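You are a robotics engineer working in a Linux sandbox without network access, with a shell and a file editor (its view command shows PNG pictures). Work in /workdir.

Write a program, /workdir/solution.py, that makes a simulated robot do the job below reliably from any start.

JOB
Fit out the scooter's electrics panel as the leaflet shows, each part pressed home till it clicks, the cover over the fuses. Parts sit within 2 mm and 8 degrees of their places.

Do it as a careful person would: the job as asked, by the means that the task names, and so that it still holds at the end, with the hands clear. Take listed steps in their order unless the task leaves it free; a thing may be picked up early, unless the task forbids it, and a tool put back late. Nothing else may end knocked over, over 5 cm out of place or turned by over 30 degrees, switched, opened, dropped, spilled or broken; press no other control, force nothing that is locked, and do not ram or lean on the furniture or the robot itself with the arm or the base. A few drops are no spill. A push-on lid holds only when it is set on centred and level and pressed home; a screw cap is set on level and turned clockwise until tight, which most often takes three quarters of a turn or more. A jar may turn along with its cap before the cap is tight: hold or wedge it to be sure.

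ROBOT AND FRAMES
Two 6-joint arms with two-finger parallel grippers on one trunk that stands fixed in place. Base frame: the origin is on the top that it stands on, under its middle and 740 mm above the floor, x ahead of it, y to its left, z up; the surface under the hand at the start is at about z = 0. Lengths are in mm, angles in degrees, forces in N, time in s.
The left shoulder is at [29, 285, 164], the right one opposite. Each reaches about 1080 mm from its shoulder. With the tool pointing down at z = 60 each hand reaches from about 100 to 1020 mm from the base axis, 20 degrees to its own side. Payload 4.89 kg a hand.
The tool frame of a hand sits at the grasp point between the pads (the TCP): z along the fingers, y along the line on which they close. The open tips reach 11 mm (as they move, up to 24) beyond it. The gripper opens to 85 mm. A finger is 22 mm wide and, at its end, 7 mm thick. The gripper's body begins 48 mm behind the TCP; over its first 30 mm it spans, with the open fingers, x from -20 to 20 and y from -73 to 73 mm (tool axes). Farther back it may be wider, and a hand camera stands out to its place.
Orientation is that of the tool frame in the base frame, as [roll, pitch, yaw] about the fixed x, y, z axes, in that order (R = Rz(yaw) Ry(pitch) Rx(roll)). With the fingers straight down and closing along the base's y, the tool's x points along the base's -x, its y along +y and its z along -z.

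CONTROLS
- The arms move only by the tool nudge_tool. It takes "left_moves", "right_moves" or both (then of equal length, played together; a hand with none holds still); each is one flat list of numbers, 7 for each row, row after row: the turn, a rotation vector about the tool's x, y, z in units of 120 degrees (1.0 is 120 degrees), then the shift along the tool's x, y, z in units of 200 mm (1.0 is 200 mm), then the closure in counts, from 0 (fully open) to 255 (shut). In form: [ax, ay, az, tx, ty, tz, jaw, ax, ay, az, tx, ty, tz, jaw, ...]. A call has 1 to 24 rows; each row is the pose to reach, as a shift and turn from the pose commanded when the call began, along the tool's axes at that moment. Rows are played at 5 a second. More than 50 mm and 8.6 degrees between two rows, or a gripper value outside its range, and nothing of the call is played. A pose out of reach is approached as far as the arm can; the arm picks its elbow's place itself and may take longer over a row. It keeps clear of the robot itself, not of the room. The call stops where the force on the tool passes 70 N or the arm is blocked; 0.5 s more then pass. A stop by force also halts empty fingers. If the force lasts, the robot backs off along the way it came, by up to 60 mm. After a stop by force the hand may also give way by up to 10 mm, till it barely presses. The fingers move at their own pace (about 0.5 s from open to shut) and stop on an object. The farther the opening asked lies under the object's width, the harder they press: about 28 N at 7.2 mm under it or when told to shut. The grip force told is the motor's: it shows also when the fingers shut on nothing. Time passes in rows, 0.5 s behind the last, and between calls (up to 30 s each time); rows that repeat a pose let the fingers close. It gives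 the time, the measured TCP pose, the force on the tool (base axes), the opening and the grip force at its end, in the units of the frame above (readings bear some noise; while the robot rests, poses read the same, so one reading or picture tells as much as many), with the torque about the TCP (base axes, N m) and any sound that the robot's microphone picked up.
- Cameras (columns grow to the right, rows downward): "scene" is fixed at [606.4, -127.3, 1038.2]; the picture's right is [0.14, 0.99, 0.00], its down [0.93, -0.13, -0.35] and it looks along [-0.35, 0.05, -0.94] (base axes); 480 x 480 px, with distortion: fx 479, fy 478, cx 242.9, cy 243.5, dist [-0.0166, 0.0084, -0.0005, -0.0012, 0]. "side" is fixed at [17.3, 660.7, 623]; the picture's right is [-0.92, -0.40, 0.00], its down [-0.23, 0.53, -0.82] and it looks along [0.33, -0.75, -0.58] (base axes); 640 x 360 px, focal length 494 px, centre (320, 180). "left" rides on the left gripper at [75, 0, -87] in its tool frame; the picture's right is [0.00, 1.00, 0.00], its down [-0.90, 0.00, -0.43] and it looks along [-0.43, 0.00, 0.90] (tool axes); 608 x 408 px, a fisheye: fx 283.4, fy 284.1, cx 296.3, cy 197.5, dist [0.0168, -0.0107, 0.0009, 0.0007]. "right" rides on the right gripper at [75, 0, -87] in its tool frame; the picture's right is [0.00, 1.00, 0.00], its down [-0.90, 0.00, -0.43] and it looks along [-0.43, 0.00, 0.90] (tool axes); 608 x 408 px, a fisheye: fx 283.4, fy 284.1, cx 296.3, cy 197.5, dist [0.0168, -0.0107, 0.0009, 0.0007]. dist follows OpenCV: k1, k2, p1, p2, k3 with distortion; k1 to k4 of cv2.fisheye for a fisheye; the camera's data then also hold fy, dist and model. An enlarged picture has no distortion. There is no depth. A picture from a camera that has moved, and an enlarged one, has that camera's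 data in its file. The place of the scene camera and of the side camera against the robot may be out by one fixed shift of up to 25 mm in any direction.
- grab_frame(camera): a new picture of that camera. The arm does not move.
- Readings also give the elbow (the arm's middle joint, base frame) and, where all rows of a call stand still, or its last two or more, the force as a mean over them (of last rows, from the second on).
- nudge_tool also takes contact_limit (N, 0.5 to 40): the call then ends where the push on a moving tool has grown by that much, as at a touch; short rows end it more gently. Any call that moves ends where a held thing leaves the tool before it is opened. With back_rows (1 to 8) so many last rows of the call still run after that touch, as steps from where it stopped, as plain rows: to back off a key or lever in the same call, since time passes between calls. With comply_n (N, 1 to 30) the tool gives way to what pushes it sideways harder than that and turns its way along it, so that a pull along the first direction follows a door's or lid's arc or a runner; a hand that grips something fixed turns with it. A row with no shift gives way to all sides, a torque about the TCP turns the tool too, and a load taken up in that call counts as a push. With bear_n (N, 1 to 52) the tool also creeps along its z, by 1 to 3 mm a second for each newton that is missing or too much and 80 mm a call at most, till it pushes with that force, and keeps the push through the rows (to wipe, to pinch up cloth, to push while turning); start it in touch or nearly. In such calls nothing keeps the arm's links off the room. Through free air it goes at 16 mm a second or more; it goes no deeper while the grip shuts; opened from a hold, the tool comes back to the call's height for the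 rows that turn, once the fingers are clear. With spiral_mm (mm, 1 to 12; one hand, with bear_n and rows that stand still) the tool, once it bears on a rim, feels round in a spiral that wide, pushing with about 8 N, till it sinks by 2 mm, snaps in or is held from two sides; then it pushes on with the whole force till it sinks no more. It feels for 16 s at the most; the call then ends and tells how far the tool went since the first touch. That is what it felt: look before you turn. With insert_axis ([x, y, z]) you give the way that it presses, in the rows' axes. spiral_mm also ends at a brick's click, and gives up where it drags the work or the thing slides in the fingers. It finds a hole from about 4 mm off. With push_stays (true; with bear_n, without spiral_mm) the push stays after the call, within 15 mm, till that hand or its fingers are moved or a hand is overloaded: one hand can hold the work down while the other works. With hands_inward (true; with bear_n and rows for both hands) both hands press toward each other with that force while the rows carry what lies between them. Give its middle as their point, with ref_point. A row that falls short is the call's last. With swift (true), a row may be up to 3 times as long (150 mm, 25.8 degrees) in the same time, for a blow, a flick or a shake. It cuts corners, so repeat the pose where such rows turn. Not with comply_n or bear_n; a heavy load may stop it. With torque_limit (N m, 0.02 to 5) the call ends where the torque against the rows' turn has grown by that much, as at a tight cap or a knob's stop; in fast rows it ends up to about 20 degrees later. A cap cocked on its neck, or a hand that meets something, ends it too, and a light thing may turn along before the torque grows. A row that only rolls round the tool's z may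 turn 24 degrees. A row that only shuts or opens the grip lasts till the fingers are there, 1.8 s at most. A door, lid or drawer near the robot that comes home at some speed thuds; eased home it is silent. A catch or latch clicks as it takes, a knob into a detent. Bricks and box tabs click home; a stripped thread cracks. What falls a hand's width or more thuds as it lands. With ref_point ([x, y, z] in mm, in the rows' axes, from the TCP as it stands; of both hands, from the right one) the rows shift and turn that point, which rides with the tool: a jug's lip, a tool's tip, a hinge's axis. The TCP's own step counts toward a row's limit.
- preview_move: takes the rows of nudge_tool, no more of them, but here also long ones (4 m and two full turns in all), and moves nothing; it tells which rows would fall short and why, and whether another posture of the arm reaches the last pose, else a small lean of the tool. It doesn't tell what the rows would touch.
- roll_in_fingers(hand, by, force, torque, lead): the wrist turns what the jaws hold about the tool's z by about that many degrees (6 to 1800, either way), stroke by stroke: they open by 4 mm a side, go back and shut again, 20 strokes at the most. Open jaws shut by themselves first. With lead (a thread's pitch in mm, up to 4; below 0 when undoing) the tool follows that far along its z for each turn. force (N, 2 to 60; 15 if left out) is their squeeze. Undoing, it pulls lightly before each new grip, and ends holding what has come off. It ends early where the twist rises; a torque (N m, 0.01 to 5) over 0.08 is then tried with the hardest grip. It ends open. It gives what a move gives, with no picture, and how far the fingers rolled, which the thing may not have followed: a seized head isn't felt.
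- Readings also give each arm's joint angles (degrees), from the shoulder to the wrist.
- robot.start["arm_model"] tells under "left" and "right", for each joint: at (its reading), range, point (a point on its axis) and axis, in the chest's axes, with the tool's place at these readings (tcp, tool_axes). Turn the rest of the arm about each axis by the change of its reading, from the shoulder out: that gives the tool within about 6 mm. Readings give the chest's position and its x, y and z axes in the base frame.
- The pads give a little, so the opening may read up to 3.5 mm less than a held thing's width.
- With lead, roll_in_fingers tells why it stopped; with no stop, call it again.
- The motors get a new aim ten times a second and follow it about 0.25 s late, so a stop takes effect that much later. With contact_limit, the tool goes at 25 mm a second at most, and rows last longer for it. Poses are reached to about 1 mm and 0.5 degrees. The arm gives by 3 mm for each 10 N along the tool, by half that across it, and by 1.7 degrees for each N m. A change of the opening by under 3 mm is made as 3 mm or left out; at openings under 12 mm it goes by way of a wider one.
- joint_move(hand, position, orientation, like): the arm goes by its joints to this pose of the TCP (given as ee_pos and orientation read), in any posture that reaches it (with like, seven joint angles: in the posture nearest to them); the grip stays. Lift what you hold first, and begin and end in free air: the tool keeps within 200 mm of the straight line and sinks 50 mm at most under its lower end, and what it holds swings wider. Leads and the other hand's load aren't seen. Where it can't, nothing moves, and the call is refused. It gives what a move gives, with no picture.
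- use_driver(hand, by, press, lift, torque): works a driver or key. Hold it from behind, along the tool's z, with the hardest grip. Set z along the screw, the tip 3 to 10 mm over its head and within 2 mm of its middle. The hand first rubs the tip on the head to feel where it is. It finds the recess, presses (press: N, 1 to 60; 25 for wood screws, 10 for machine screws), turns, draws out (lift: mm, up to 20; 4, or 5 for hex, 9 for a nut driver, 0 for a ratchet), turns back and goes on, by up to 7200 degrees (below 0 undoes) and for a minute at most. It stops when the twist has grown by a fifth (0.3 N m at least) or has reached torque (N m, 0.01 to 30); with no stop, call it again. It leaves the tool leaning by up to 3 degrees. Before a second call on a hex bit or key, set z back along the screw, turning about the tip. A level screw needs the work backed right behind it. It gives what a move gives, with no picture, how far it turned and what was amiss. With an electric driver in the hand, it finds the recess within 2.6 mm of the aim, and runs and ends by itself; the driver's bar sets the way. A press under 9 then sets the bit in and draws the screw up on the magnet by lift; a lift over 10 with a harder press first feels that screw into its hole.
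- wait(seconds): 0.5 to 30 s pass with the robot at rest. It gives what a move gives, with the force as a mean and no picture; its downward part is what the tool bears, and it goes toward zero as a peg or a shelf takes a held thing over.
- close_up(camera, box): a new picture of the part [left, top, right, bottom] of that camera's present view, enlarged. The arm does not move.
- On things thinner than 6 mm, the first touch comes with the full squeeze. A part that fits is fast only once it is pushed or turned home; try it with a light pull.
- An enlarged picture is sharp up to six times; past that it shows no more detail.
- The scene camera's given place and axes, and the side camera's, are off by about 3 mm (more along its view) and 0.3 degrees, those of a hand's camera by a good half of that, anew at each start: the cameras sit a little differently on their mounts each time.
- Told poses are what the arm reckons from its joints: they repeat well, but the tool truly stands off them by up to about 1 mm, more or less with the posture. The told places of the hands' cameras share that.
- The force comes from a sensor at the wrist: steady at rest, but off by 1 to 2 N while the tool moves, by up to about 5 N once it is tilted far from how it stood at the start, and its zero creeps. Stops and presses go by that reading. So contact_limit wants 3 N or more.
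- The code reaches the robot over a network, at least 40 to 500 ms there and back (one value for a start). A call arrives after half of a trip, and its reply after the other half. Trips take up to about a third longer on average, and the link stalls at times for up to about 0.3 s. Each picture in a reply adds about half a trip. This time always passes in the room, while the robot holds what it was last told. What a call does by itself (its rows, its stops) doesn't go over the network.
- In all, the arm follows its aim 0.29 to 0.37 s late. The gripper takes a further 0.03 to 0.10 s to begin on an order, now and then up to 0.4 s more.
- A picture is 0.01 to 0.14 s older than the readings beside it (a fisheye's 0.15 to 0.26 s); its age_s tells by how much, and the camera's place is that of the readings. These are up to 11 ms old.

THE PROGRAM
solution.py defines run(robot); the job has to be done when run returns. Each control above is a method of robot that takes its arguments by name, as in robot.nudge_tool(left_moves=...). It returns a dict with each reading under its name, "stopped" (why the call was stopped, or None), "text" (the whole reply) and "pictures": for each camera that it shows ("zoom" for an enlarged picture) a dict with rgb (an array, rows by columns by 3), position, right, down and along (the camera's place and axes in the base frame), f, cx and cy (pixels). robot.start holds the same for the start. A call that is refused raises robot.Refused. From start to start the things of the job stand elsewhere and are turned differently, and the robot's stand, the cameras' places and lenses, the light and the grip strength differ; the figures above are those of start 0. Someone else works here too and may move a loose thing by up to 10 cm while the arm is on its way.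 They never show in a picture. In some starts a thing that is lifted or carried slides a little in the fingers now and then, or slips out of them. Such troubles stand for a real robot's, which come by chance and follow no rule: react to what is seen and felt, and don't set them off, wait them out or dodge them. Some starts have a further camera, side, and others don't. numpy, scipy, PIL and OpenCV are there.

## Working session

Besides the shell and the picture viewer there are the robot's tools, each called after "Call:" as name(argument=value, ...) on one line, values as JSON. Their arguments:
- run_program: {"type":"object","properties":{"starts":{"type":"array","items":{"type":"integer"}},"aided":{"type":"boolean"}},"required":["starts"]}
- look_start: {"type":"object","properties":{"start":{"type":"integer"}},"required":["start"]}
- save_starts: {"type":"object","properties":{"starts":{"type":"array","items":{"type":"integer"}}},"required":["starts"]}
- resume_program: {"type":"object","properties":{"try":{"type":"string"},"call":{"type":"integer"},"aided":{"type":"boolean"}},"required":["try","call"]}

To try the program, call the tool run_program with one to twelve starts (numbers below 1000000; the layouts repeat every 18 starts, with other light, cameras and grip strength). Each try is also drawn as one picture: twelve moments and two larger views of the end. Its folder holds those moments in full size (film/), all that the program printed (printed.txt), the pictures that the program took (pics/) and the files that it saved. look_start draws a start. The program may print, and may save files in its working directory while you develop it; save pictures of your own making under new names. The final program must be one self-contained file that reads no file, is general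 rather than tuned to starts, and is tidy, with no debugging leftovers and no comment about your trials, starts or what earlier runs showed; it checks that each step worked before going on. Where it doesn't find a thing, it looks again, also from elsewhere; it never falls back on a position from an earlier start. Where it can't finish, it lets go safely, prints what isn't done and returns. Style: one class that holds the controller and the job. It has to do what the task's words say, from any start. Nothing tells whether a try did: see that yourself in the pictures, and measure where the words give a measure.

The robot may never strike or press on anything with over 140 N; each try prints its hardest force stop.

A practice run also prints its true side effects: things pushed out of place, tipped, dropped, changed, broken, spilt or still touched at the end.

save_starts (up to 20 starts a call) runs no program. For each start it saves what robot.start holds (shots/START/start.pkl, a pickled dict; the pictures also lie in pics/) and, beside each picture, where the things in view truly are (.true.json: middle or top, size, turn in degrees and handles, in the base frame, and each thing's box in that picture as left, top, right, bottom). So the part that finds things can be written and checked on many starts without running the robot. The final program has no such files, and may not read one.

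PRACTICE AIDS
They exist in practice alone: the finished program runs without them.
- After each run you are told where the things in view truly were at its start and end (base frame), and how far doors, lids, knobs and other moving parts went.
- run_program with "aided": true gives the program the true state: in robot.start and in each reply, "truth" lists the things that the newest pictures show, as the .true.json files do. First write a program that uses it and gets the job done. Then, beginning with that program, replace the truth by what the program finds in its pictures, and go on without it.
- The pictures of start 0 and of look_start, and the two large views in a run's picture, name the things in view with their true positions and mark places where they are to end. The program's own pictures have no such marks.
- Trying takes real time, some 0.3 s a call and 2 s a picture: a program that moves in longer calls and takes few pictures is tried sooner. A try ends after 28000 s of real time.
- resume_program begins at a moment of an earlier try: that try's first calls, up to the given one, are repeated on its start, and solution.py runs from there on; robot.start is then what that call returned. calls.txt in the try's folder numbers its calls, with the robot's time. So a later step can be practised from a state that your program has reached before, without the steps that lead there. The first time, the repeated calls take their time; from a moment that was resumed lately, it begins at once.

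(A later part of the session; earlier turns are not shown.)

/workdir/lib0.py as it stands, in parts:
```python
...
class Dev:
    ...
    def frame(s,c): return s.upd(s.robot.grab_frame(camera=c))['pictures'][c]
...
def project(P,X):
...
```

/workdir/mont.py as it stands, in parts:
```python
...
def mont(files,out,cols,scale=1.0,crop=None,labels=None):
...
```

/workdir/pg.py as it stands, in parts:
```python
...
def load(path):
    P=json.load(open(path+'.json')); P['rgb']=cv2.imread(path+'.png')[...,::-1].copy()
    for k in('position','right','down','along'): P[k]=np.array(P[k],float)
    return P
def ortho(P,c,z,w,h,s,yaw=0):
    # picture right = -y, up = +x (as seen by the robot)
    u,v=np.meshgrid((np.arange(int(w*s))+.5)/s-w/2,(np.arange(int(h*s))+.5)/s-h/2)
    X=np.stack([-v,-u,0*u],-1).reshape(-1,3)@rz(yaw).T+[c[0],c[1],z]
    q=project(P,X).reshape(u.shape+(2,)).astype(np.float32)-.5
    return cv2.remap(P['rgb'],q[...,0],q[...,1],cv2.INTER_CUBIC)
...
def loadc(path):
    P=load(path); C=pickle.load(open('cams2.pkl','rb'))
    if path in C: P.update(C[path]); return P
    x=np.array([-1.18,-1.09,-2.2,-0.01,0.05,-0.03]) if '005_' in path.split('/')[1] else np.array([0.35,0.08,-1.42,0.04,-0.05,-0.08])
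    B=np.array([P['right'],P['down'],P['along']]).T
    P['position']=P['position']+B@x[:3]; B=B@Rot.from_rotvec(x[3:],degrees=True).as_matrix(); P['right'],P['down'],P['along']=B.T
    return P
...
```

View /workdir/v/a.png

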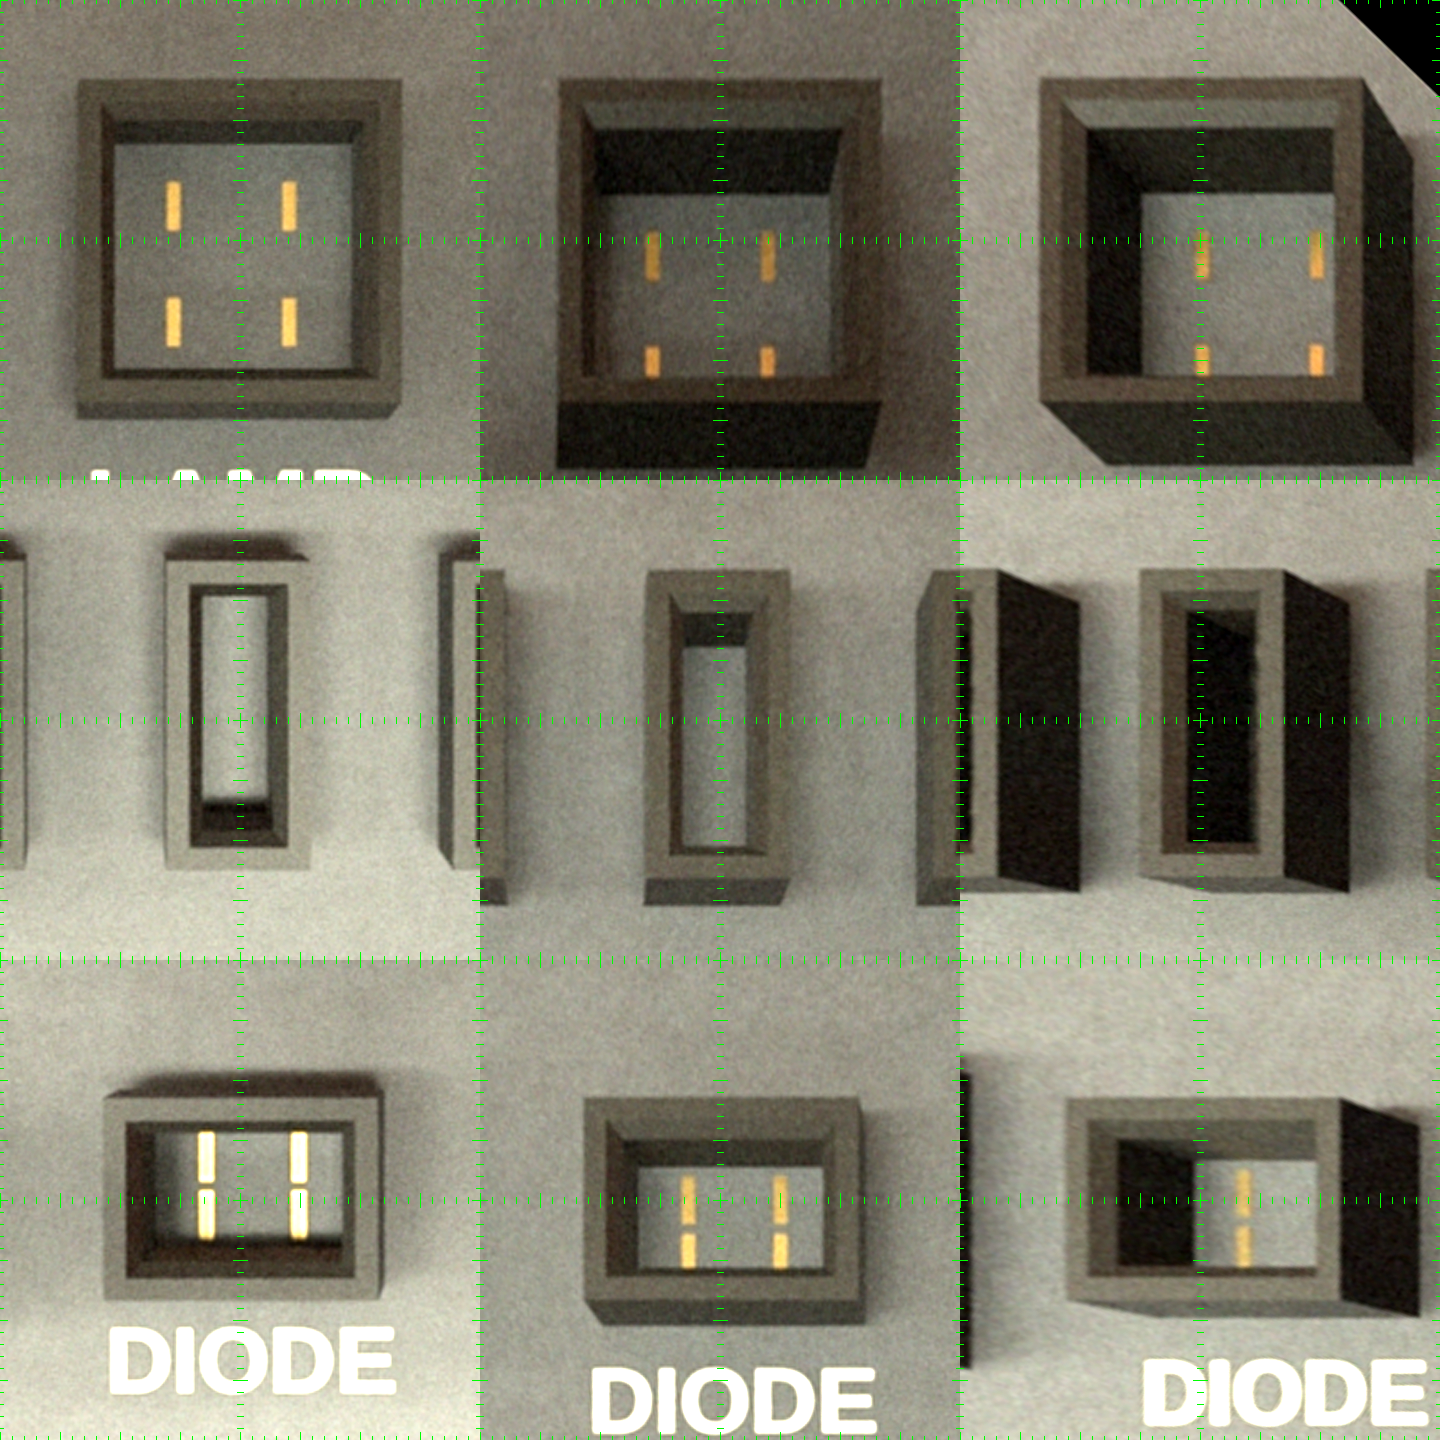

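```bash
cd /workdir; cat >> pg.py <<'E'
def plane(P,c,eu,ev,w,h,s):
    u,v=np.meshgrid((np.arange(int(w*s))+.5)/s-w/2,(np.arange(int(h*s))+.5)/s-h/2)
    X=np.array(c,float)+u.reshape(-1,1)*np.array(eu,float)+v.reshape(-1,1)*np.array(ev,float)
    q=project(P,X).reshape(u.shape+(2,)).astype(np.float32)-.5
    return cv2.remap(P['rgb'],q[...,0],q[...,1],cv2.INTER_CUBIC)
def grid2(im,s,step=20,gain=1):
    im=np.clip(im.astype(float)*gain,0,255).astype(np.uint8)[...,::-1].copy(); h,w=im.shape[:2]; o=im.copy()
    for k in range(-40,41):
        x=int(round(w/2+k*s*step-.5)); y=int(round(h/2+k*s*step-.5))
        cv2.line(o,(x,0),(x,h),(0,255,0) if k else (0,0,255),1); cv2.line(o,(0,y),(w,y),(0,255,0) if k else (0,0,255),1)
    im=cv2.addWeighted(im,.7,o,.3,0)
    for k in range(-40,41):
        x=int(round(w/2+k*s*step-.5)); y=int(round(h/2+k*s*step-.5))
        cv2.putText(im,str(k*step),(x-10,10),0,.35,(0,255,255)); cv2.putText(im,str(k*step),(0,y+3),0,.35,(0,255,255))
    return im
E
python3 -c "
from pg import *; from mont import mont
R='runs/005_start2/pics/%03d_zoom'
ims=[grid2(plane(loadc(R%58),(349.3,200.5,120.4+80),(-1,0,0),(0,0,1),260,260,3),3,gain=2),grid2(plane(loadc(R%64),(350.2,200,120.3+80),(-1,0,0),(0,0,1),260,260,3),3,gain=2),
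grid2(plane(loadc(R%67),(350.2,200,120.3+20),(-1,0,0),(0,0,1),160,130,4.8),4.8,10,gain=2),grid2(plane(loadc(R%78),(350.2,200,120.3+20),(-1,0,0),(0,0,1),160,130,4.8),4.8,10,gain=2)]
mont(ims,'v/a.png',2)
ims=[]
P=load('shots/16/pics/000_scene'); ims.append(grid2(plane(P,(0,0,100),(-1,0,0),(0,0,-1),300,300,2.4),2.4))
P=load('shots/13/pics/000_scene'); ims.append(grid2(plane(P,(0,0,100),(-1,0,0),(0,0,-1),300,300,2.4),2.4))
P=load('shots/10/pics/000_scene'); ims.append(grid2(ortho(P,(0,0),90,300,300,2.4),2.4))
P=load('shots/16/pics/000_scene'); ims.append(grid2(plane(P,(647-7,134+210,133),(-1,0,0),(0,0,-1),300,300,2.4),2.4))
mont(ims,'v/b.png',2)
"
```

```text
(no output)
```

View /workdir/v/a.png

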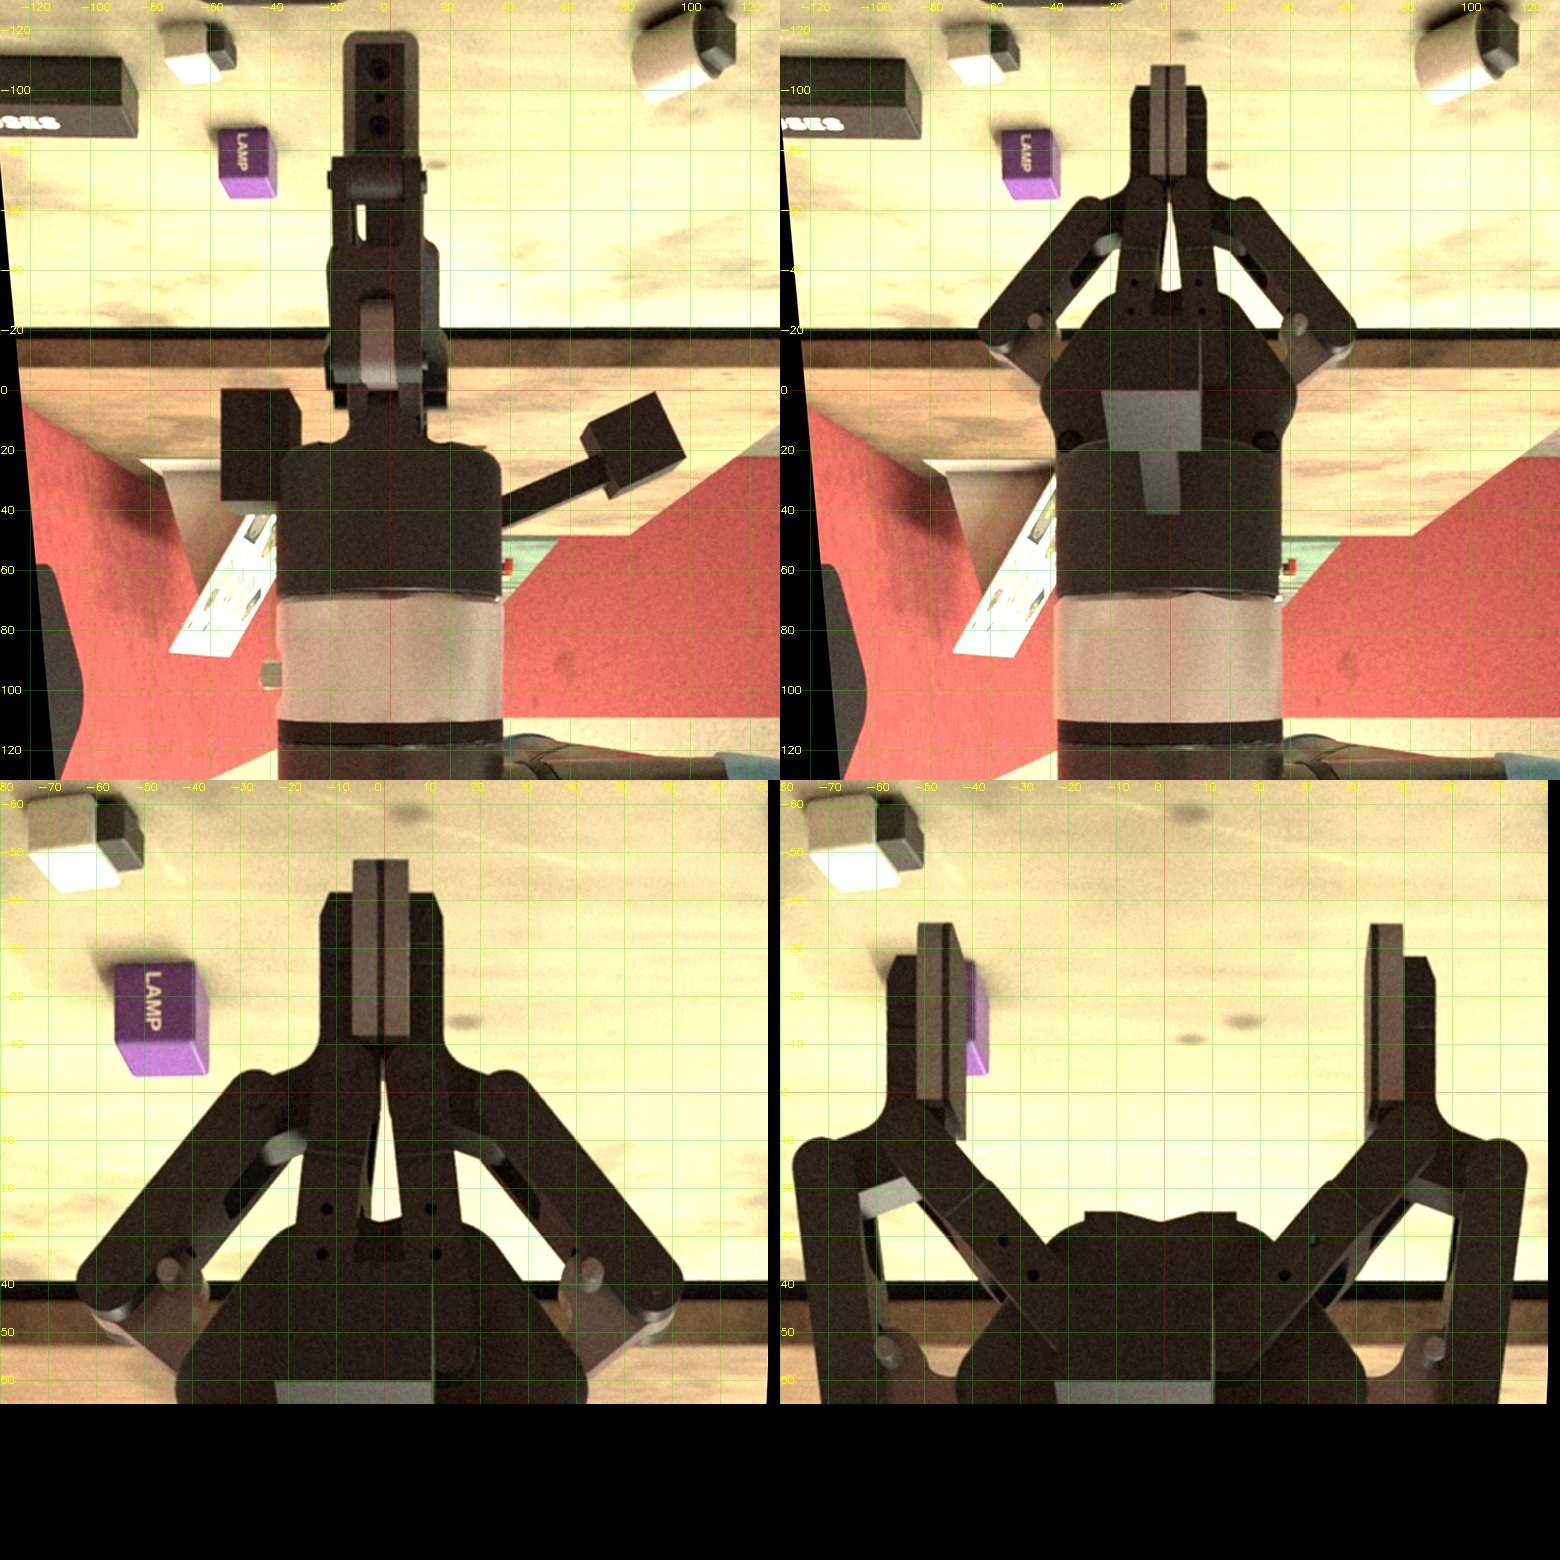

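View /workdir/v/b.png

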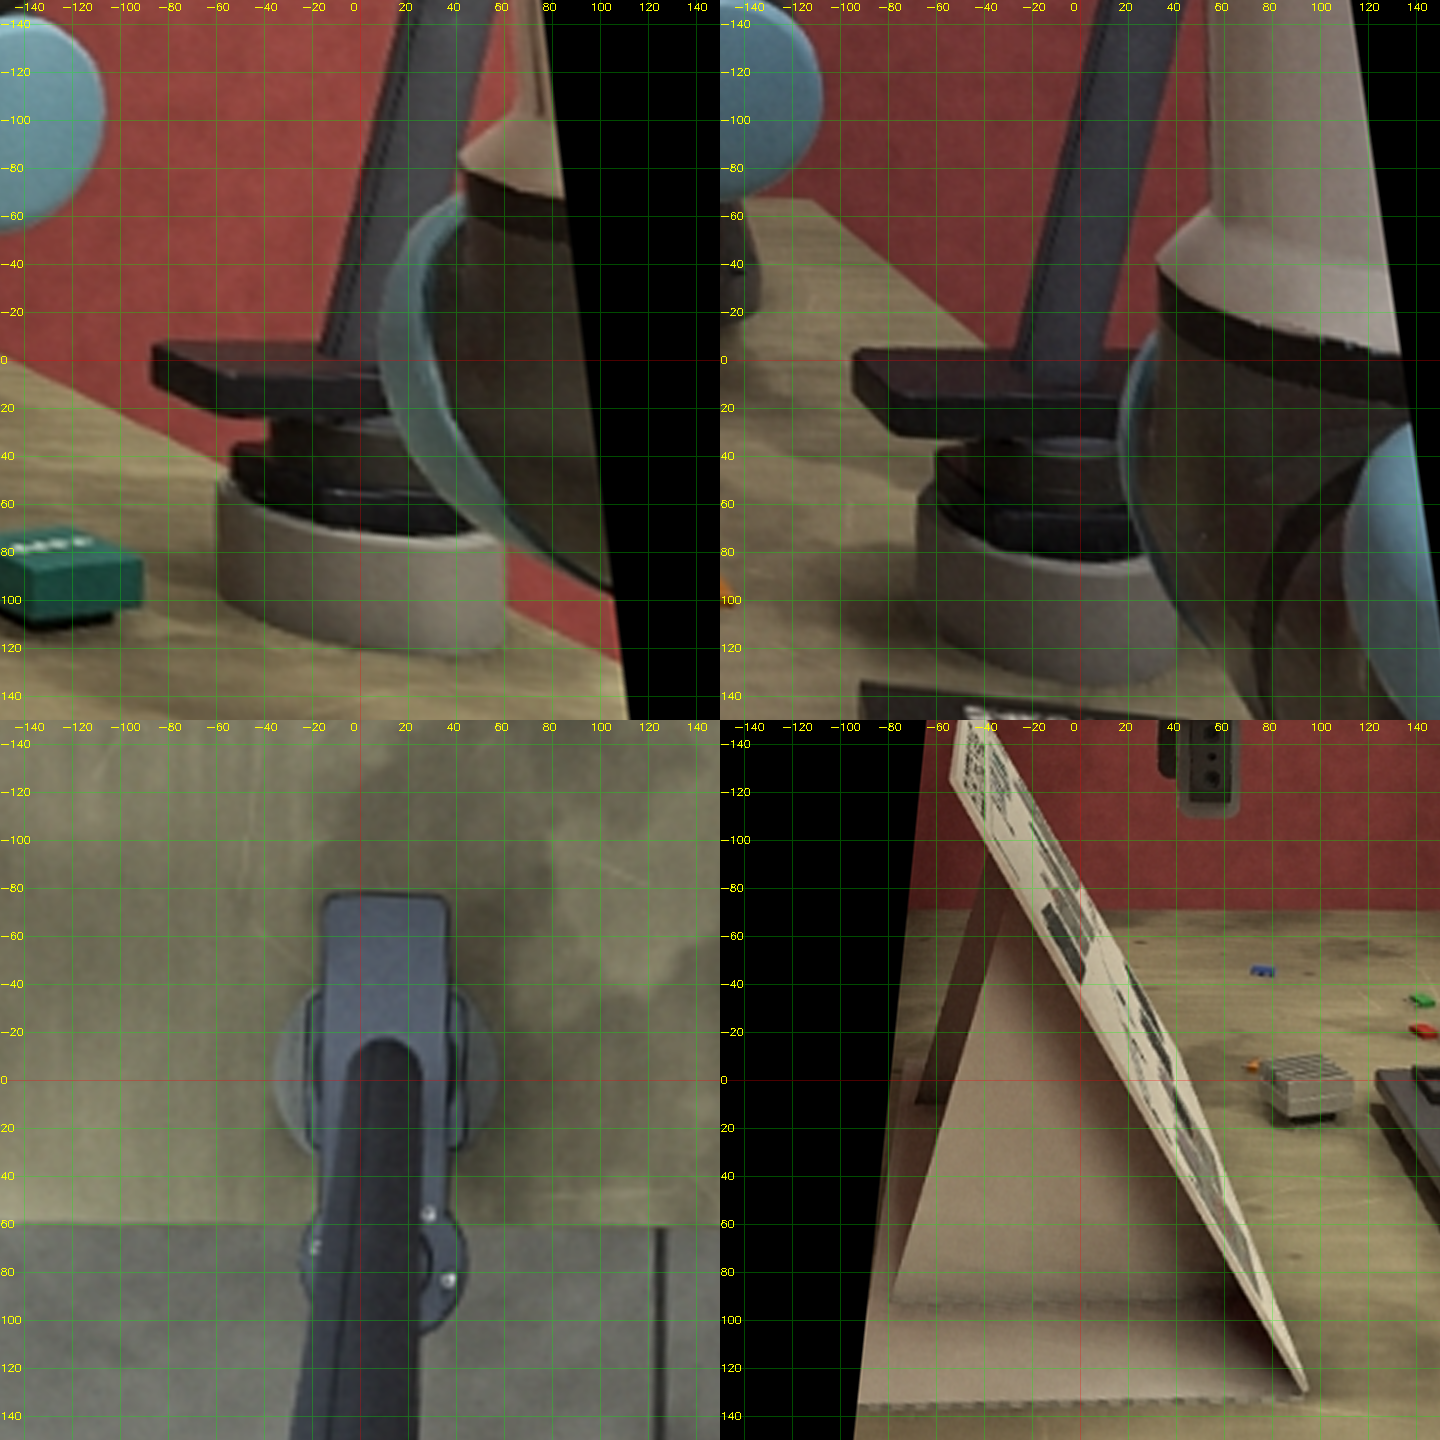

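```bash
mkdir -p /workdir/src; cd /workdir; cat > src/a_geometry.py <<'E'
"""Fits out the scooter's electrics panel. Lengths are in mm, angles in degrees, poses are 4x4 matrices."""
import itertools
from types import SimpleNamespace as Record

import cv2
import numpy as np
from scipy.spatial.transform import Rotation

# ---------------------------------------------------------------- poses


def shift(x=0.0, y=0.0, z=0.0):
    pose = np.eye(4)
    pose[:3, 3] = x, y, z
    return pose


def turn(axis, degrees):
    i, j = {"x": (1, 2), "y": (2, 0), "z": (0, 1)}[axis]
    c, s = np.cos(np.radians(degrees)), np.sin(np.radians(degrees))
    pose = np.eye(4)
    pose[i, i], pose[i, j], pose[j, i], pose[j, j] = c, -s, s, c
    return pose


def pose_of(rotation, position=(0, 0, 0)):
    pose = np.eye(4)
    pose[:3, :3], pose[:3, 3] = np.asarray(rotation)[:3, :3], position
    return pose


def inverse(pose):
    return pose_of(pose[:3, :3].T, -pose[:3, :3].T @ pose[:3, 3])


def apply(pose, points):
    return np.asarray(points, float) @ pose[:3, :3].T + pose[:3, 3]


def rotation_vector(pose):
    return Rotation.from_matrix(pose[:3, :3]).as_rotvec(degrees=True)


def spin(vector):
    return pose_of(Rotation.from_rotvec(vector, degrees=True).as_matrix())


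def about(point, motion):
    """The turn `motion`, made round `point`."""
    return shift(*point) @ motion @ shift(*-np.asarray(point, float))


def apart(a, b):
    """Distance and angle between two poses."""
    cosine = (np.trace(a[:3, :3].T @ b[:3, :3]) - 1) / 2
    return np.linalg.norm(a[:3, 3] - b[:3, 3]), np.degrees(np.arccos(np.clip(cosine, -1, 1)))


def between(a, b, share):
    pose = a @ spin(rotation_vector(inverse(a) @ b) * share)
    pose[:3, 3] = a[:3, 3] + share * (b[:3, 3] - a[:3, 3])
    return pose


def unit(vectors):
    vectors = np.asarray(vectors, float)
    return vectors / (np.linalg.norm(vectors, axis=-1, keepdims=True) + 1e-12)


def bearing(vector):
    return np.degrees(np.arctan2(vector[1], vector[0]))


def wrapped(degrees, period=360.0):
    return (degrees + period / 2) % period - period / 2


# ---------------------------------------------------------------- the things


def box(size, bottom=0.0, x=0.0, y=0.0, radius=0.0, colour=None):
    """An upright box with rounded edges, in the frame of the thing that it belongs to."""
    half = np.array(size, float) / 2
    return Record(centre=np.array([x, y, bottom + half[2]]), half=half, radius=radius, colour=colour, round=False)


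def can(diameter, height, bottom, colour):
    solid = box((diameter, diameter, height), bottom, radius=1.0, colour=colour)
    solid.round = True
    return solid


def plugged(body, plug, seat, ways):
    return Record(solids=[body, box((*plug, 8.0), radius=0.8, colour="plug")], seat=seat, ways=ways, kind="unit",
                  socket=plug)


def fuse(colour, y):
    blades = [box((5.2, 0.8, 7.0), x=x, colour="blade") for x in (-4.6, 4.6)]
    return Record(solids=[box((19.0, 5.0, 13.0), 7.0, radius=0.7, colour=colour)] + blades, seat=(-35.0, y), ways=2,
                  kind="fuse", socket=(19.0, 5.0))


# The parts in the leaflet's order. A part's frame lies under its middle and has the panel's axes once it is fitted;
# `seat` is its place on the panel and `ways` tells in how many turns it fits there.
PARTS = {
    "starter relay": plugged(box((28, 28, 28), 8, radius=1.6, colour="black"), (20, 20), (45, 95), 4),
    "lamp relay": plugged(box((28, 28, 28), 8, radius=1.6, colour="purple"), (20, 20), (45, 40), 4),
    "flasher relay": plugged(can(30, 32, 8, "metal"), (18, 18), (45, -15), 4),
    "ignition unit": plugged(box((40, 56, 22), 8, radius=1.6, colour="teal"), (24, 40), (45, -85), 2),
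    "voltage regulator": plugged(box((46, 44, 23), 8, radius=0.5, colour="grey"), (28, 28), (-30, -92), 2),
    "diode pack": plugged(box((16, 22, 20), 8, radius=1.6, colour="white"), (10, 16), (-35, -35), 2),
    "orange fuse": fuse("orange", 95.0),
    "red fuse": fuse("red", 71.0),
    "blue fuse": fuse("blue", 47.0),
    "yellow fuse": fuse("yellow", 23.0),
    "green fuse": fuse("green", -1.0),
    "fuse cover": Record(solids=[box((33, 115, 24), radius=0.8, colour="black")], seat=(-35.0, 47.0), ways=2,
                         kind="cover", socket=None),
}
PANEL_TOP = 24.0
SOCKET_DEPTH = 8.0
SOCKETS = [box((part.socket[0] + 6.8, part.socket[1] + 6.8, SOCKET_DEPTH), PANEL_TOP, *part.seat)
           for part in PARTS.values() if part.socket]
PANEL_BODY = [box((146, 254, PANEL_TOP), radius=2.0), box((118, 300, 10)), box((80, 40, 24), x=35, y=145)]
SLOTS = (-64.0, -32.0, 0.0, 32.0, 64.0)
BLOCK = [box((44, 160, 3), radius=0.5)] + [box((30, 16, 8), 3, y=y) for y in SLOTS]
SHEET_LEAN = 29.2


def placed(pose, solids):
    """Obstacles (pose of the middle, half size, radius) for solids of a thing at `pose`."""
    return [(pose @ shift(*solid.centre), solid.half, 0.0) for solid in solids]


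def leaflet_obstacles(pose):
    """`pose` lies in the middle of the sheet's lower edge, with x pointing away from its reader."""
    return [(pose @ turn("y", SHEET_LEAN) @ shift(4, 0, 152), np.array([4.0, 212, 152]), 0.0),
            (pose @ shift(140, 0, 90), np.array([40.0, 212, 90]), 0.0)]


POST = [(shift(0, 0, 10), np.array([0.0, 0, 20]), 50.0), (shift(-15, 0, 87), np.array([90.0, 27, 11]), 0.0),
        (shift(0, 0, 90) @ turn("y", -13) @ shift(0, 0, 400), np.array([0.0, 0, 400]), 22.0)]


def distances(points, obstacles):
    """Signed distance from each point to the nearest of the obstacles."""
    poses = np.array([obstacle[0] for obstacle in obstacles])
    local = np.abs((points[None] - poses[:, None, :3, 3]) @ poses[:, :3, :3])
    over = local - np.array([obstacle[1] for obstacle in obstacles])[:, None]
    gaps = np.linalg.norm(np.maximum(over, 0), axis=2) + np.minimum(over.max(axis=2), 0)
    return (gaps - np.array([obstacle[2] for obstacle in obstacles])[:, None]).min(axis=0)


def lattice(solid, spacing):
    """Points on the surface of a solid's box."""
    axes = [np.linspace(-half, half, int(np.ceil(2 * half / spacing)) + 1) for half in solid.half]
    points = np.array(list(itertools.product(*axes)))
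    return points[(np.abs(points) > solid.half - 1e-6).any(axis=1)] + solid.centre


# ---------------------------------------------------------------- the arms

SIDE = {"left": 1, "right": -1}
DOWN = pose_of(np.diag([-1.0, 1.0, -1.0]))
CAMERA = np.array([75.0, 0.0, -87.0])
UPPER_ARM, FOREARM, WRIST_ASIDE, WRIST_AHEAD, HAND = 425.0, 392.0, 134.0, 100.0, 242.0
PAD_WIDTH, PAD_LENGTH, OPEN = 22.0, 37.5, 85.0


def tip_reach(opening):
    """How far the finger tips lie beyond the TCP."""
    return np.sqrt(57.5 ** 2 - (opening / 2 - 5.65) ** 2) - 33.0


def finger_solids(opening):
    """Boxes round the pads, their holders and the links, in the tool frame."""
    tip, solids = tip_reach(opening), []
    for side in (-1, 1):
        inner = side * opening / 2
        solids += [box((PAD_WIDTH, 6.6, PAD_LENGTH), tip - PAD_LENGTH, y=inner + side * 3.3),
                   box((15, 7, 36), tip - 42.5, y=inner + side * 10),
                   box((30, 34, 22), tip - 61, y=inner + side * 17)]
    return solids


def hand_spheres(opening):
    """Points and radii that cover the hand, in the tool frame."""
    fingers = np.vstack([lattice(solid, 5.6 if i % 3 < 2 else 12) for i, solid in enumerate(finger_solids(opening))])
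    reach = 46 + opening / 8
    balls = [(0, y, z, 20) for y in np.linspace(-reach, reach, 7) for z in (-62, -80)]
    balls += [(0, 0, z, 39) for z in np.arange(-112, -245, -22)]
    balls += [(81, y, -99, 20) for y in (-5, 5)] + [(52, 0, -116, 12)]
    balls += [(-43, y, z, 16) for y in (-6, 6) for z in (-91, -108)]
    balls = np.array(balls, float)
    return np.vstack([fingers, balls[:, :3]]), np.concatenate([np.zeros(len(fingers)), balls[:, 3]])


def arm_frames(arm, joints):
    """The frames of shoulder, elbow, wrist and tool for six joint angles."""
    side = arm.side
    shoulder = shift(*arm.shoulder) @ turn("z", -side * joints[0]) @ turn("y", joints[1])
    elbow = shoulder @ shift(z=UPPER_ARM) @ turn("y", joints[2])
    wrist = elbow @ shift(z=FOREARM) @ turn("y", -joints[3])
    tool = (wrist @ shift(WRIST_AHEAD, -side * WRIST_ASIDE) @ turn("x", side * (joints[4] - 90))
            @ turn("z", side * joints[5]) @ DOWN @ shift(z=HAND))
    return shoulder, elbow, wrist, tool


def arm_joints(arm, tool, spare=5.0):
    """The elbow-up joint angles that reach a tool pose, or None."""
    centre = apply(tool, [0, 0, -HAND]) - arm.shoulder
    radius = np.hypot(*centre[:2])
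    if radius < WRIST_ASIDE + 40:
        return None
    heading = bearing(centre) + arm.side * np.degrees(np.arcsin(WRIST_ASIDE / radius))
    rest = turn("z", -heading) @ tool @ DOWN
    pitch = np.degrees(np.arctan2(rest[0, 2], rest[2, 2]))
    roll = -np.degrees(np.arcsin(np.clip(rest[1, 2], -1, 1)))
    twist = np.degrees(np.arctan2(rest[1, 0], rest[1, 1]))
    ahead = np.sqrt(radius ** 2 - WRIST_ASIDE ** 2) - WRIST_AHEAD * np.cos(np.radians(pitch))
    up = centre[2] + WRIST_AHEAD * np.sin(np.radians(pitch))
    cosine = (ahead ** 2 + up ** 2 - UPPER_ARM ** 2 - FOREARM ** 2) / (2 * UPPER_ARM * FOREARM)
    if abs(cosine) > 0.93:
        return None
    bend = np.arccos(cosine)
    lean = np.degrees(np.arctan2(ahead, up) - np.arctan2(FOREARM * np.sin(bend), UPPER_ARM + FOREARM * cosine))
    joints = np.array([-arm.side * heading, lean, np.degrees(bend), lean + np.degrees(bend) - pitch,
                       90 + arm.side * roll, arm.side * twist])
    if (joints < arm.limits[:, 0] + spare).any() or (joints > arm.limits[:, 1] - spare).any():
        return None
    return joints


def arm_spheres(arm, joints):
    """Points and radii that cover the forearm and the wrist."""
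    _, elbow, wrist, tool = arm_frames(arm, joints)
    aside = -arm.side
    forearm = apply(elbow, [(0, aside * 7, z) for z in np.linspace(0, FOREARM, 9)])
    housings = apply(wrist, [(0, aside * y, 0) for y in (-20, 30, 80, 134)]
                     + [(x, aside * WRIST_ASIDE, 0) for x in (-25, 50, 100)])
    points = np.vstack([forearm, housings, apply(tool, [0, 0, -HAND - 25])])
    return points, np.array([62.0] + [45.0] * (len(points) - 1))


def trunk_obstacles(arm, joints):
    """The base, shoulder and upper arm."""
    shoulder = arm_frames(arm, joints)[0]
    return [(shift(*arm.shoulder) @ shift(z=-70), np.array([0.0, 0, 95]), 70.0),
            (shoulder @ shift(y=-arm.side * 75), np.array([0.0, 85, 0]), 62.0),
            (shoulder @ shift(0, -arm.side * 138, UPPER_ARM / 2), np.array([0.0, 0, UPPER_ARM / 2]), 56.0)]


def arm_of(start, hand):
    model = start["arm_model"][hand]
    return Record(side=SIDE[hand], shoulder=np.add(model["point"][0], start["chest position"]),
                  limits=np.delete(np.array(model["range"], float), 2, axis=0))
E
cat > t1.py <<'E'
import re,pickle,time
exec(open('src/a_geometry.py').read())
np.set_printoptions(precision=1,suppress=True,linewidth=150)
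st=pickle.load(open('shots/2/start.pkl','rb'))
for f,h in (('runs/004_start2/printed.txt','left'),('runs/005_start2/printed.txt','right')):
  arm=arm_of(st,h)
  for l in list(open(f)):
    m=re.search(r' t \S+ (\[.*?\]) (\[.*?\]) .* q (\[.*?\])',l)
    if not m or l.startswith(('shut','25','20','15','10','50','0 ')): continue
    p,o,q=[eval(x) for x in m.groups()]
    T=pose_of(Rotation.from_euler('xyz',o,degrees=True).as_matrix(),p)
    j=arm_joints(arm,T,-5); q=np.delete(q,2)
    P,r=hand_spheres(85); A,ra=arm_spheres(arm,j); ob=trunk_obstacles(arm,j)
    print(l[:14],j-q,np.array(apart(arm_frames(arm,j)[3],T)),(distances(apply(T,P),ob)-r).min().round(),(distances(A[5:],ob)-ra[5:]).min().round(),q)
print(len(P))
t=time.time()
for i in range(100): distances(apply(T,P),ob*8)
print(time.time()-t)
E
python3 t1.py
```

```text
look t 3.9 [37 [ 0.1 -0.   0.   0.  -0.   0.1] [0. 0.] 275.0 167.0 [ 19.4   5.4 107.6  88.6  81.8  17.7]
look t 8.2 [34 [ 0.  -0.   0.   0.1 -0.1  0. ] [0. 0.] 306.0 165.0 [ 40.9   5.7 109.2  97.5 109.1 -46.2]
look t 13.1 [3 [-0.  -0.1  0.1  0.1 -0.  -0. ] [0. 0.] 232.0 98.0 [  26.9  -19.1  142.2  148.1   92.2 -175.1]
diode pack t 1 [-0.1 -0.1  0.1  0.  -0.1 -0.1] [0. 0.] 232.0 98.0 [  27.2  -19.1  142.3  148.6   92.4 -175.2]
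diode pack t 2 [ 0.   0.   0.1  0.1 -0.   0. ] [0. 0.] 210.0 115.0 [ -18.8   -5.4  135.6  126.9   80.6 -109. ]
diode pack t 2 [-0.  -0.   0.   0.1  0.  -0.1] [0. 0.] 245.0 121.0 [  0.8  -1.2 132.9 131.7 100.1  90.8]
lamp relay t 2 [ 0.  0.  0.  0.  0. -0.] [0. 0.] 275.0 159.0 [-18.4  11.7 113.7 100.8  97.7 -16.7]
lamp relay t 3 [ 0.   0.  -0.1  0.   0.   0. ] [0. 0.] 213.0 119.0 [ -33.7   -5.8  134.1  122.8   81.9 -124.1]
lamp relay t 3 [ 0.1  0.1  0.  -0.1  0.   0. ] [0. 0.] 225.0 112.0 [-15.7  -5.6 136.6 133.9  99.4  74.1]
flasher relay  [ 0.  -0.1 -0.   0.  -0.   0.1] [0. 0.] 74.0 99.0 [ -9.1 -19.7 141.8  96.8  94.   -8.1]
flasher relay  [ 0.1  0.   0.   0.1 -0.   0. ] [0. 0.] 25.0 72.0 [-15.2 -39.4 150.5 100.8  93.1 -60.5]
flasher relay  [ 0.1  0.1 -0.   0.1  0.   0. ] [0. 0.] 10.0 59.0 [-16.  -45.3 152.5 100.6  91.2 -30.6]
starter relay  [ 0.1  0.  -0.   0.1  0.   0. ] [0. 0.] 325.0 175.0 [ 5.4 23.1 97.6 95.  88.   4.7]
look t 6.4 [35 [ 0.1  0.  -0.  -0.   0.1  0. ] [0. 0.] 372.0 177.0 [ 53.6  31.8  81.7  92.4 104.6 -33.5]
look t 8.6 [35 [ 0.  -0.   0.2  0.1 -0.  -0. ] [0. 0.] 346.0 177.0 [ 58.8  47.4  54.4  79.4 102.8 -28.5]
look t 12.5 [3 [-0.  -0.1  0.1  0.1  0.  -0. ] [0. 0.] 376.0 168.0 [ 46.2  16.4 106.4 122.9  89.7  46. ]
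look t 14.7 [3 [-0.   0.   0.   0.1 -0.1 -0. ] [0. 0.] 388.0 177.0 [ 53.8  29.3  87.  116.   90.1  53.6]
look t 17.8 [3 [-0.   0.   0.  -0.  -0.   0.1] [0. 0.] 323.0 142.0 [ 42.6   8.9 123.3 146.9  85.7 -16.9]
look t 19.9 [3 [ 0.   0.   0.1 -0.1 -0.  -0. ] [0. 0.] 361.0 169.0 [ 51.7  21.5 105.9 142.3  88.   -7.9]
voltage regula [-0. -0.  0. -0. -0. -0.] [0. 0.] 319.0 172.0 [ 19.4  19.4 101.5  96.5  81.8  17.7]
voltage regula [ 0.  -0.   0.1 -0.   0.   0.1] [0. 0.] 259.0 112.0 [ 33.6   1.  136.8 154.9 100.8  32. ]
voltage regula [-0.  0.  0.  0.  0.  0.] [0. 0.] 244.0 106.0 [ 11.   -4.  139.3 146.1  72.9 -57.4]
red fuse t 33. [-0.  -0.1 -0.   0.   0.  -0.1] [0. 0.] 282.0 163.0 [  8.2  14.1 110.6  99.4  86.8   7.7]
red fuse t 36. [-0.   0.  -0.   0.   0.1 -0. ] [0. 0.] 170.0 75.0 [ 15.5  -8.7 149.3 160.   94.9  14.6]
red fuse t 39. [-0.1 -0.1  0.1  0.  -0.   0. ] [0. 0.] 175.0 90.0 [ -8.5 -11.1 145.3 138.2  70.5 -77.8]
fuse block t 4 [-0.  -0.1  0.   0.1  0.   0. ] [0. 0.] 233.0 145.0 [ 20.6   4.6 122.  102.3  81.4  18.8]
fuse block t 4 [ 0.  -0.   0.1  0.   0.  -0.1] [0. 0.] 162.0 69.0 [ 42.8 -13.4 150.1 151.9 103.5  41.1]
fuse block t 4 [-0.  -0.1 -0.  -0.  -0.   0. ] [0. 0.] 109.0 37.0 [  8.4 -28.1 155.7 137.3  72.5 -60.1]
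fuse block t 5 [-0. -0. -0.  0.  0.  0.] [0. 0.] 372.0 177.0 [32.1 37.5 71.7 92.  79.5 30.3]
fuse block t 5 [ 0.  -0.1  0.1  0.  -0.  -0. ] [0. 0.] 349.0 160.0 [ 29.4  18.9 112.4 146.9  77.3 -38.8]
mutual t 63.9  [-0.  -0.   0.  -0.2 -0.1 -0.2] [0. 0.] 250.0 124.0 [  9.6 -24.2 131.7 118.8  41.2 -74.9]
488
0.10421323776245117
```

```bash
cd /workdir; cat > src/b_camera.py <<'E'


# ---------------------------------------------------------------- pictures

MOUNT = pose_of(np.array([[0, 1, 0], [-0.90257, 0, -0.43054], [-0.43054, 0, 0.90257]]).T, CAMERA)


def view_of(picture):
    """A picture with its camera's pose (x right, y down, z ahead) and lens."""
    axes = np.array([picture["right"], picture["down"], picture["along"]], float).T
    return Record(rgb=picture["rgb"], pose=pose_of(Rotation.from_matrix(axes).as_matrix(), picture["position"]),
                  focal=np.array([picture["f"], picture.get("fy", picture["f"])]),
                  centre=np.array([picture["cx"], picture["cy"]]),
                  fisheye=picture["dist"] if picture.get("model") == "fisheye" else None)


def project(view, points):
    """Where points show in a view, in pixel indices."""
    local = (np.asarray(points, float) - view.pose[:3, 3]) @ view.pose[:3, :3]
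    if view.fisheye is None:
        plane = local[..., :2] / np.maximum(local[..., 2:], 1e-6)
    else:
        aside = np.linalg.norm(local[..., :2], axis=-1, keepdims=True) + 1e-9
        angle = np.arctan2(aside, local[..., 2:])
        bent = angle * (1 + sum(k * np.minimum(angle, 1.3) ** (2 * i + 2) for i, k in enumerate(view.fisheye)))
        plane = local[..., :2] / aside * bent
    return plane * view.focal + view.centre - 0.5


def sample(image, pixels):
    """Interpolated values of an image at an array of pixel positions."""
    flat = np.asarray(pixels, np.float32).reshape(-1, 2)
    padded = np.zeros((-(-len(flat) // 512) * 512 or 512, 2), np.float32)
    padded[:len(flat)] = flat
    values = cv2.remap(image, padded.reshape(-1, 512, 2), None, cv2.INTER_LINEAR, borderMode=cv2.BORDER_REPLICATE)
    return values.reshape(len(padded), -1)[:len(flat)].reshape(np.shape(pixels)[:-1] + image.shape[2:])


def in_picture(view, pixels, border=3):
    height, width = view.rgb.shape[:2]
    return ((pixels >= border) & (pixels < [width - border, height - border])).all(axis=-1)
E
cat > m0.py <<'E'

import pickle, time
class Base:
    def __init__(self, robot):
        self.robot = robot
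        self.now = dict(robot.start)
        self.arms = {hand: arm_of(robot.start, hand) for hand in SIDE}
        self.lens = {hand: view_of(robot.start["pictures"][hand]) for hand in SIDE}
        self.jaw = {hand: OPEN for hand in SIDE}
        self.truth = {t['name']: t for t in robot.start.get('truth', [])}
        self.shots=[]
    def call(self, control, **arguments):
        reply = getattr(self.robot, control)(**arguments)
        self.now.update(reply)
        for t in reply.get('truth') or []: self.truth[t['name']] = t
        return reply
    def tool(self, hand):
        return pose_of(Rotation.from_euler("xyz", self.now[hand + "_orientation"], degrees=True).as_matrix(), self.now[hand + "_ee_pos"])
    def rows(self, hand, poses):
        back = inverse(self.tool(hand)); counts = float(np.clip((85.7 - self.jaw[hand]) / 0.3387, 0, 255)) if self.jaw[hand]<OPEN else 0
        return [float(v) for pose in poses for step in [back @ pose] for v in (*rotation_vector(step) / 120, *step[:3, 3] / 200, counts)]
    def play(self, hand, poses, **options):
        return self.call("nudge_tool", **{hand + "_moves": self.rows(hand, poses)}, **options)
    def path(self, hand, stops):
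        arm=self.arms[hand]; js=[arm_joints(arm,s,-3) for s in stops]; out=[]
        for a,b in zip(js,js[1:]):
            n=1
            while True:
                ps=[arm_frames(arm,a+(b-a)*k/n)[3] for k in range(n+1)]
                w=max(max(d/45,t/7.5) for d,t in (apart(p,q) for p,q in zip(ps,ps[1:])))
                if w<=1: break
                n=max(n+1,int(n*w))
            out+=ps[1:]
        return out
    def follow(self,hand,poses):
        poses=list(poses)+[poses[-1]]
        while poses:
            here=self.tool(hand); n=0
            while n<min(24,len(poses)) and apart(here,poses[n])[1]<150: n+=1
            r=self.play(hand,poses[:n]); poses=poses[n:]
            if r['stopped']: print(r['text']); return r
        return r
    def go(self,hand,*stops): return self.follow(hand,self.path(hand,[self.tool(hand),*stops]))
    def show(s,h,tag=''):
        r=s.now
        print(tag,'t',r['t'],r[h+'_ee_pos'],r[h+'_orientation'],'F',r[h+'_wrist_force'],'T',r[h+'_torque'],'open',r[h+'_opening'],r[h+'_grip_force'],'stop',r['stopped'],flush=True)
    def frame(self,hand,tag=''):
        v=view_of(self.call('grab_frame',camera=hand)['pictures'][hand]); return self.keep(v,hand,tag)
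    def keep(self,v,hand,tag):
        v.hand=hand; v.opening=self.now[hand+'_opening']; v.tag=tag; v.tool=self.tool(hand); v.truth=dict(self.truth); self.shots.append(v); return v
    def zoom(self,hand,point,radius,tag=''):
        L=self.lens[hand]; L.pose=self.tool(hand)@MOUNT
        u=project(L,point); k=max(51,L.focal[0]*radius/np.linalg.norm(point-L.pose[:3,3]))
        b=[max(0,u[0]-k),max(0,u[1]-k),min(608,u[0]+k),min(408,u[1]+k)]
        v=view_of(self.call('close_up',camera=hand,box=[float(x) for x in b])['pictures']['zoom']); return self.keep(v,hand,tag)
E
cat > e3.py <<'E'
def run(robot):
    d=Base(robot); t0=time.time()
    for h,s in SIDE.items():
        T=d.tool(h); T[2,3]=345; d.go(h,T)
        d.go(h,shift(400,s*430,345)@DOWN)
    blk=None
    for h,s in SIDE.items():
        for y in (400,130):
            R=turn('z',-s*90)@turn('y',10)@DOWN
            T=shift(360,s*y,420)@R@shift(*-CAMERA)
            d.go(h,T); d.show(h)
            d.frame(h,'survey')
            for n,t in d.truth.items():
                c=np.array(t['centre'])
                if n!='leaflet' and abs(c[1]-s*y)<=(135 if y==130 else 400) and (y==130 or s*c[1]>265):
                    d.zoom(h,c,max(t['size'])*.7,n)
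            if y==130: d.zoom(h,np.array([330,s*60,24.]),170,'panel')
        d.zoom(h,apply(d.tool(h),[0,0,0]),62,'fingers')
        d.go(h,shift(400,s*430,345)@DOWN)
    pickle.dump(d.shots,open('shots.pkl','wb'))
    print(time.time()-t0)
E
cat src/a_geometry.py src/b_camera.py m0.py e3.py > solution.py
```

```text
(no output)
```

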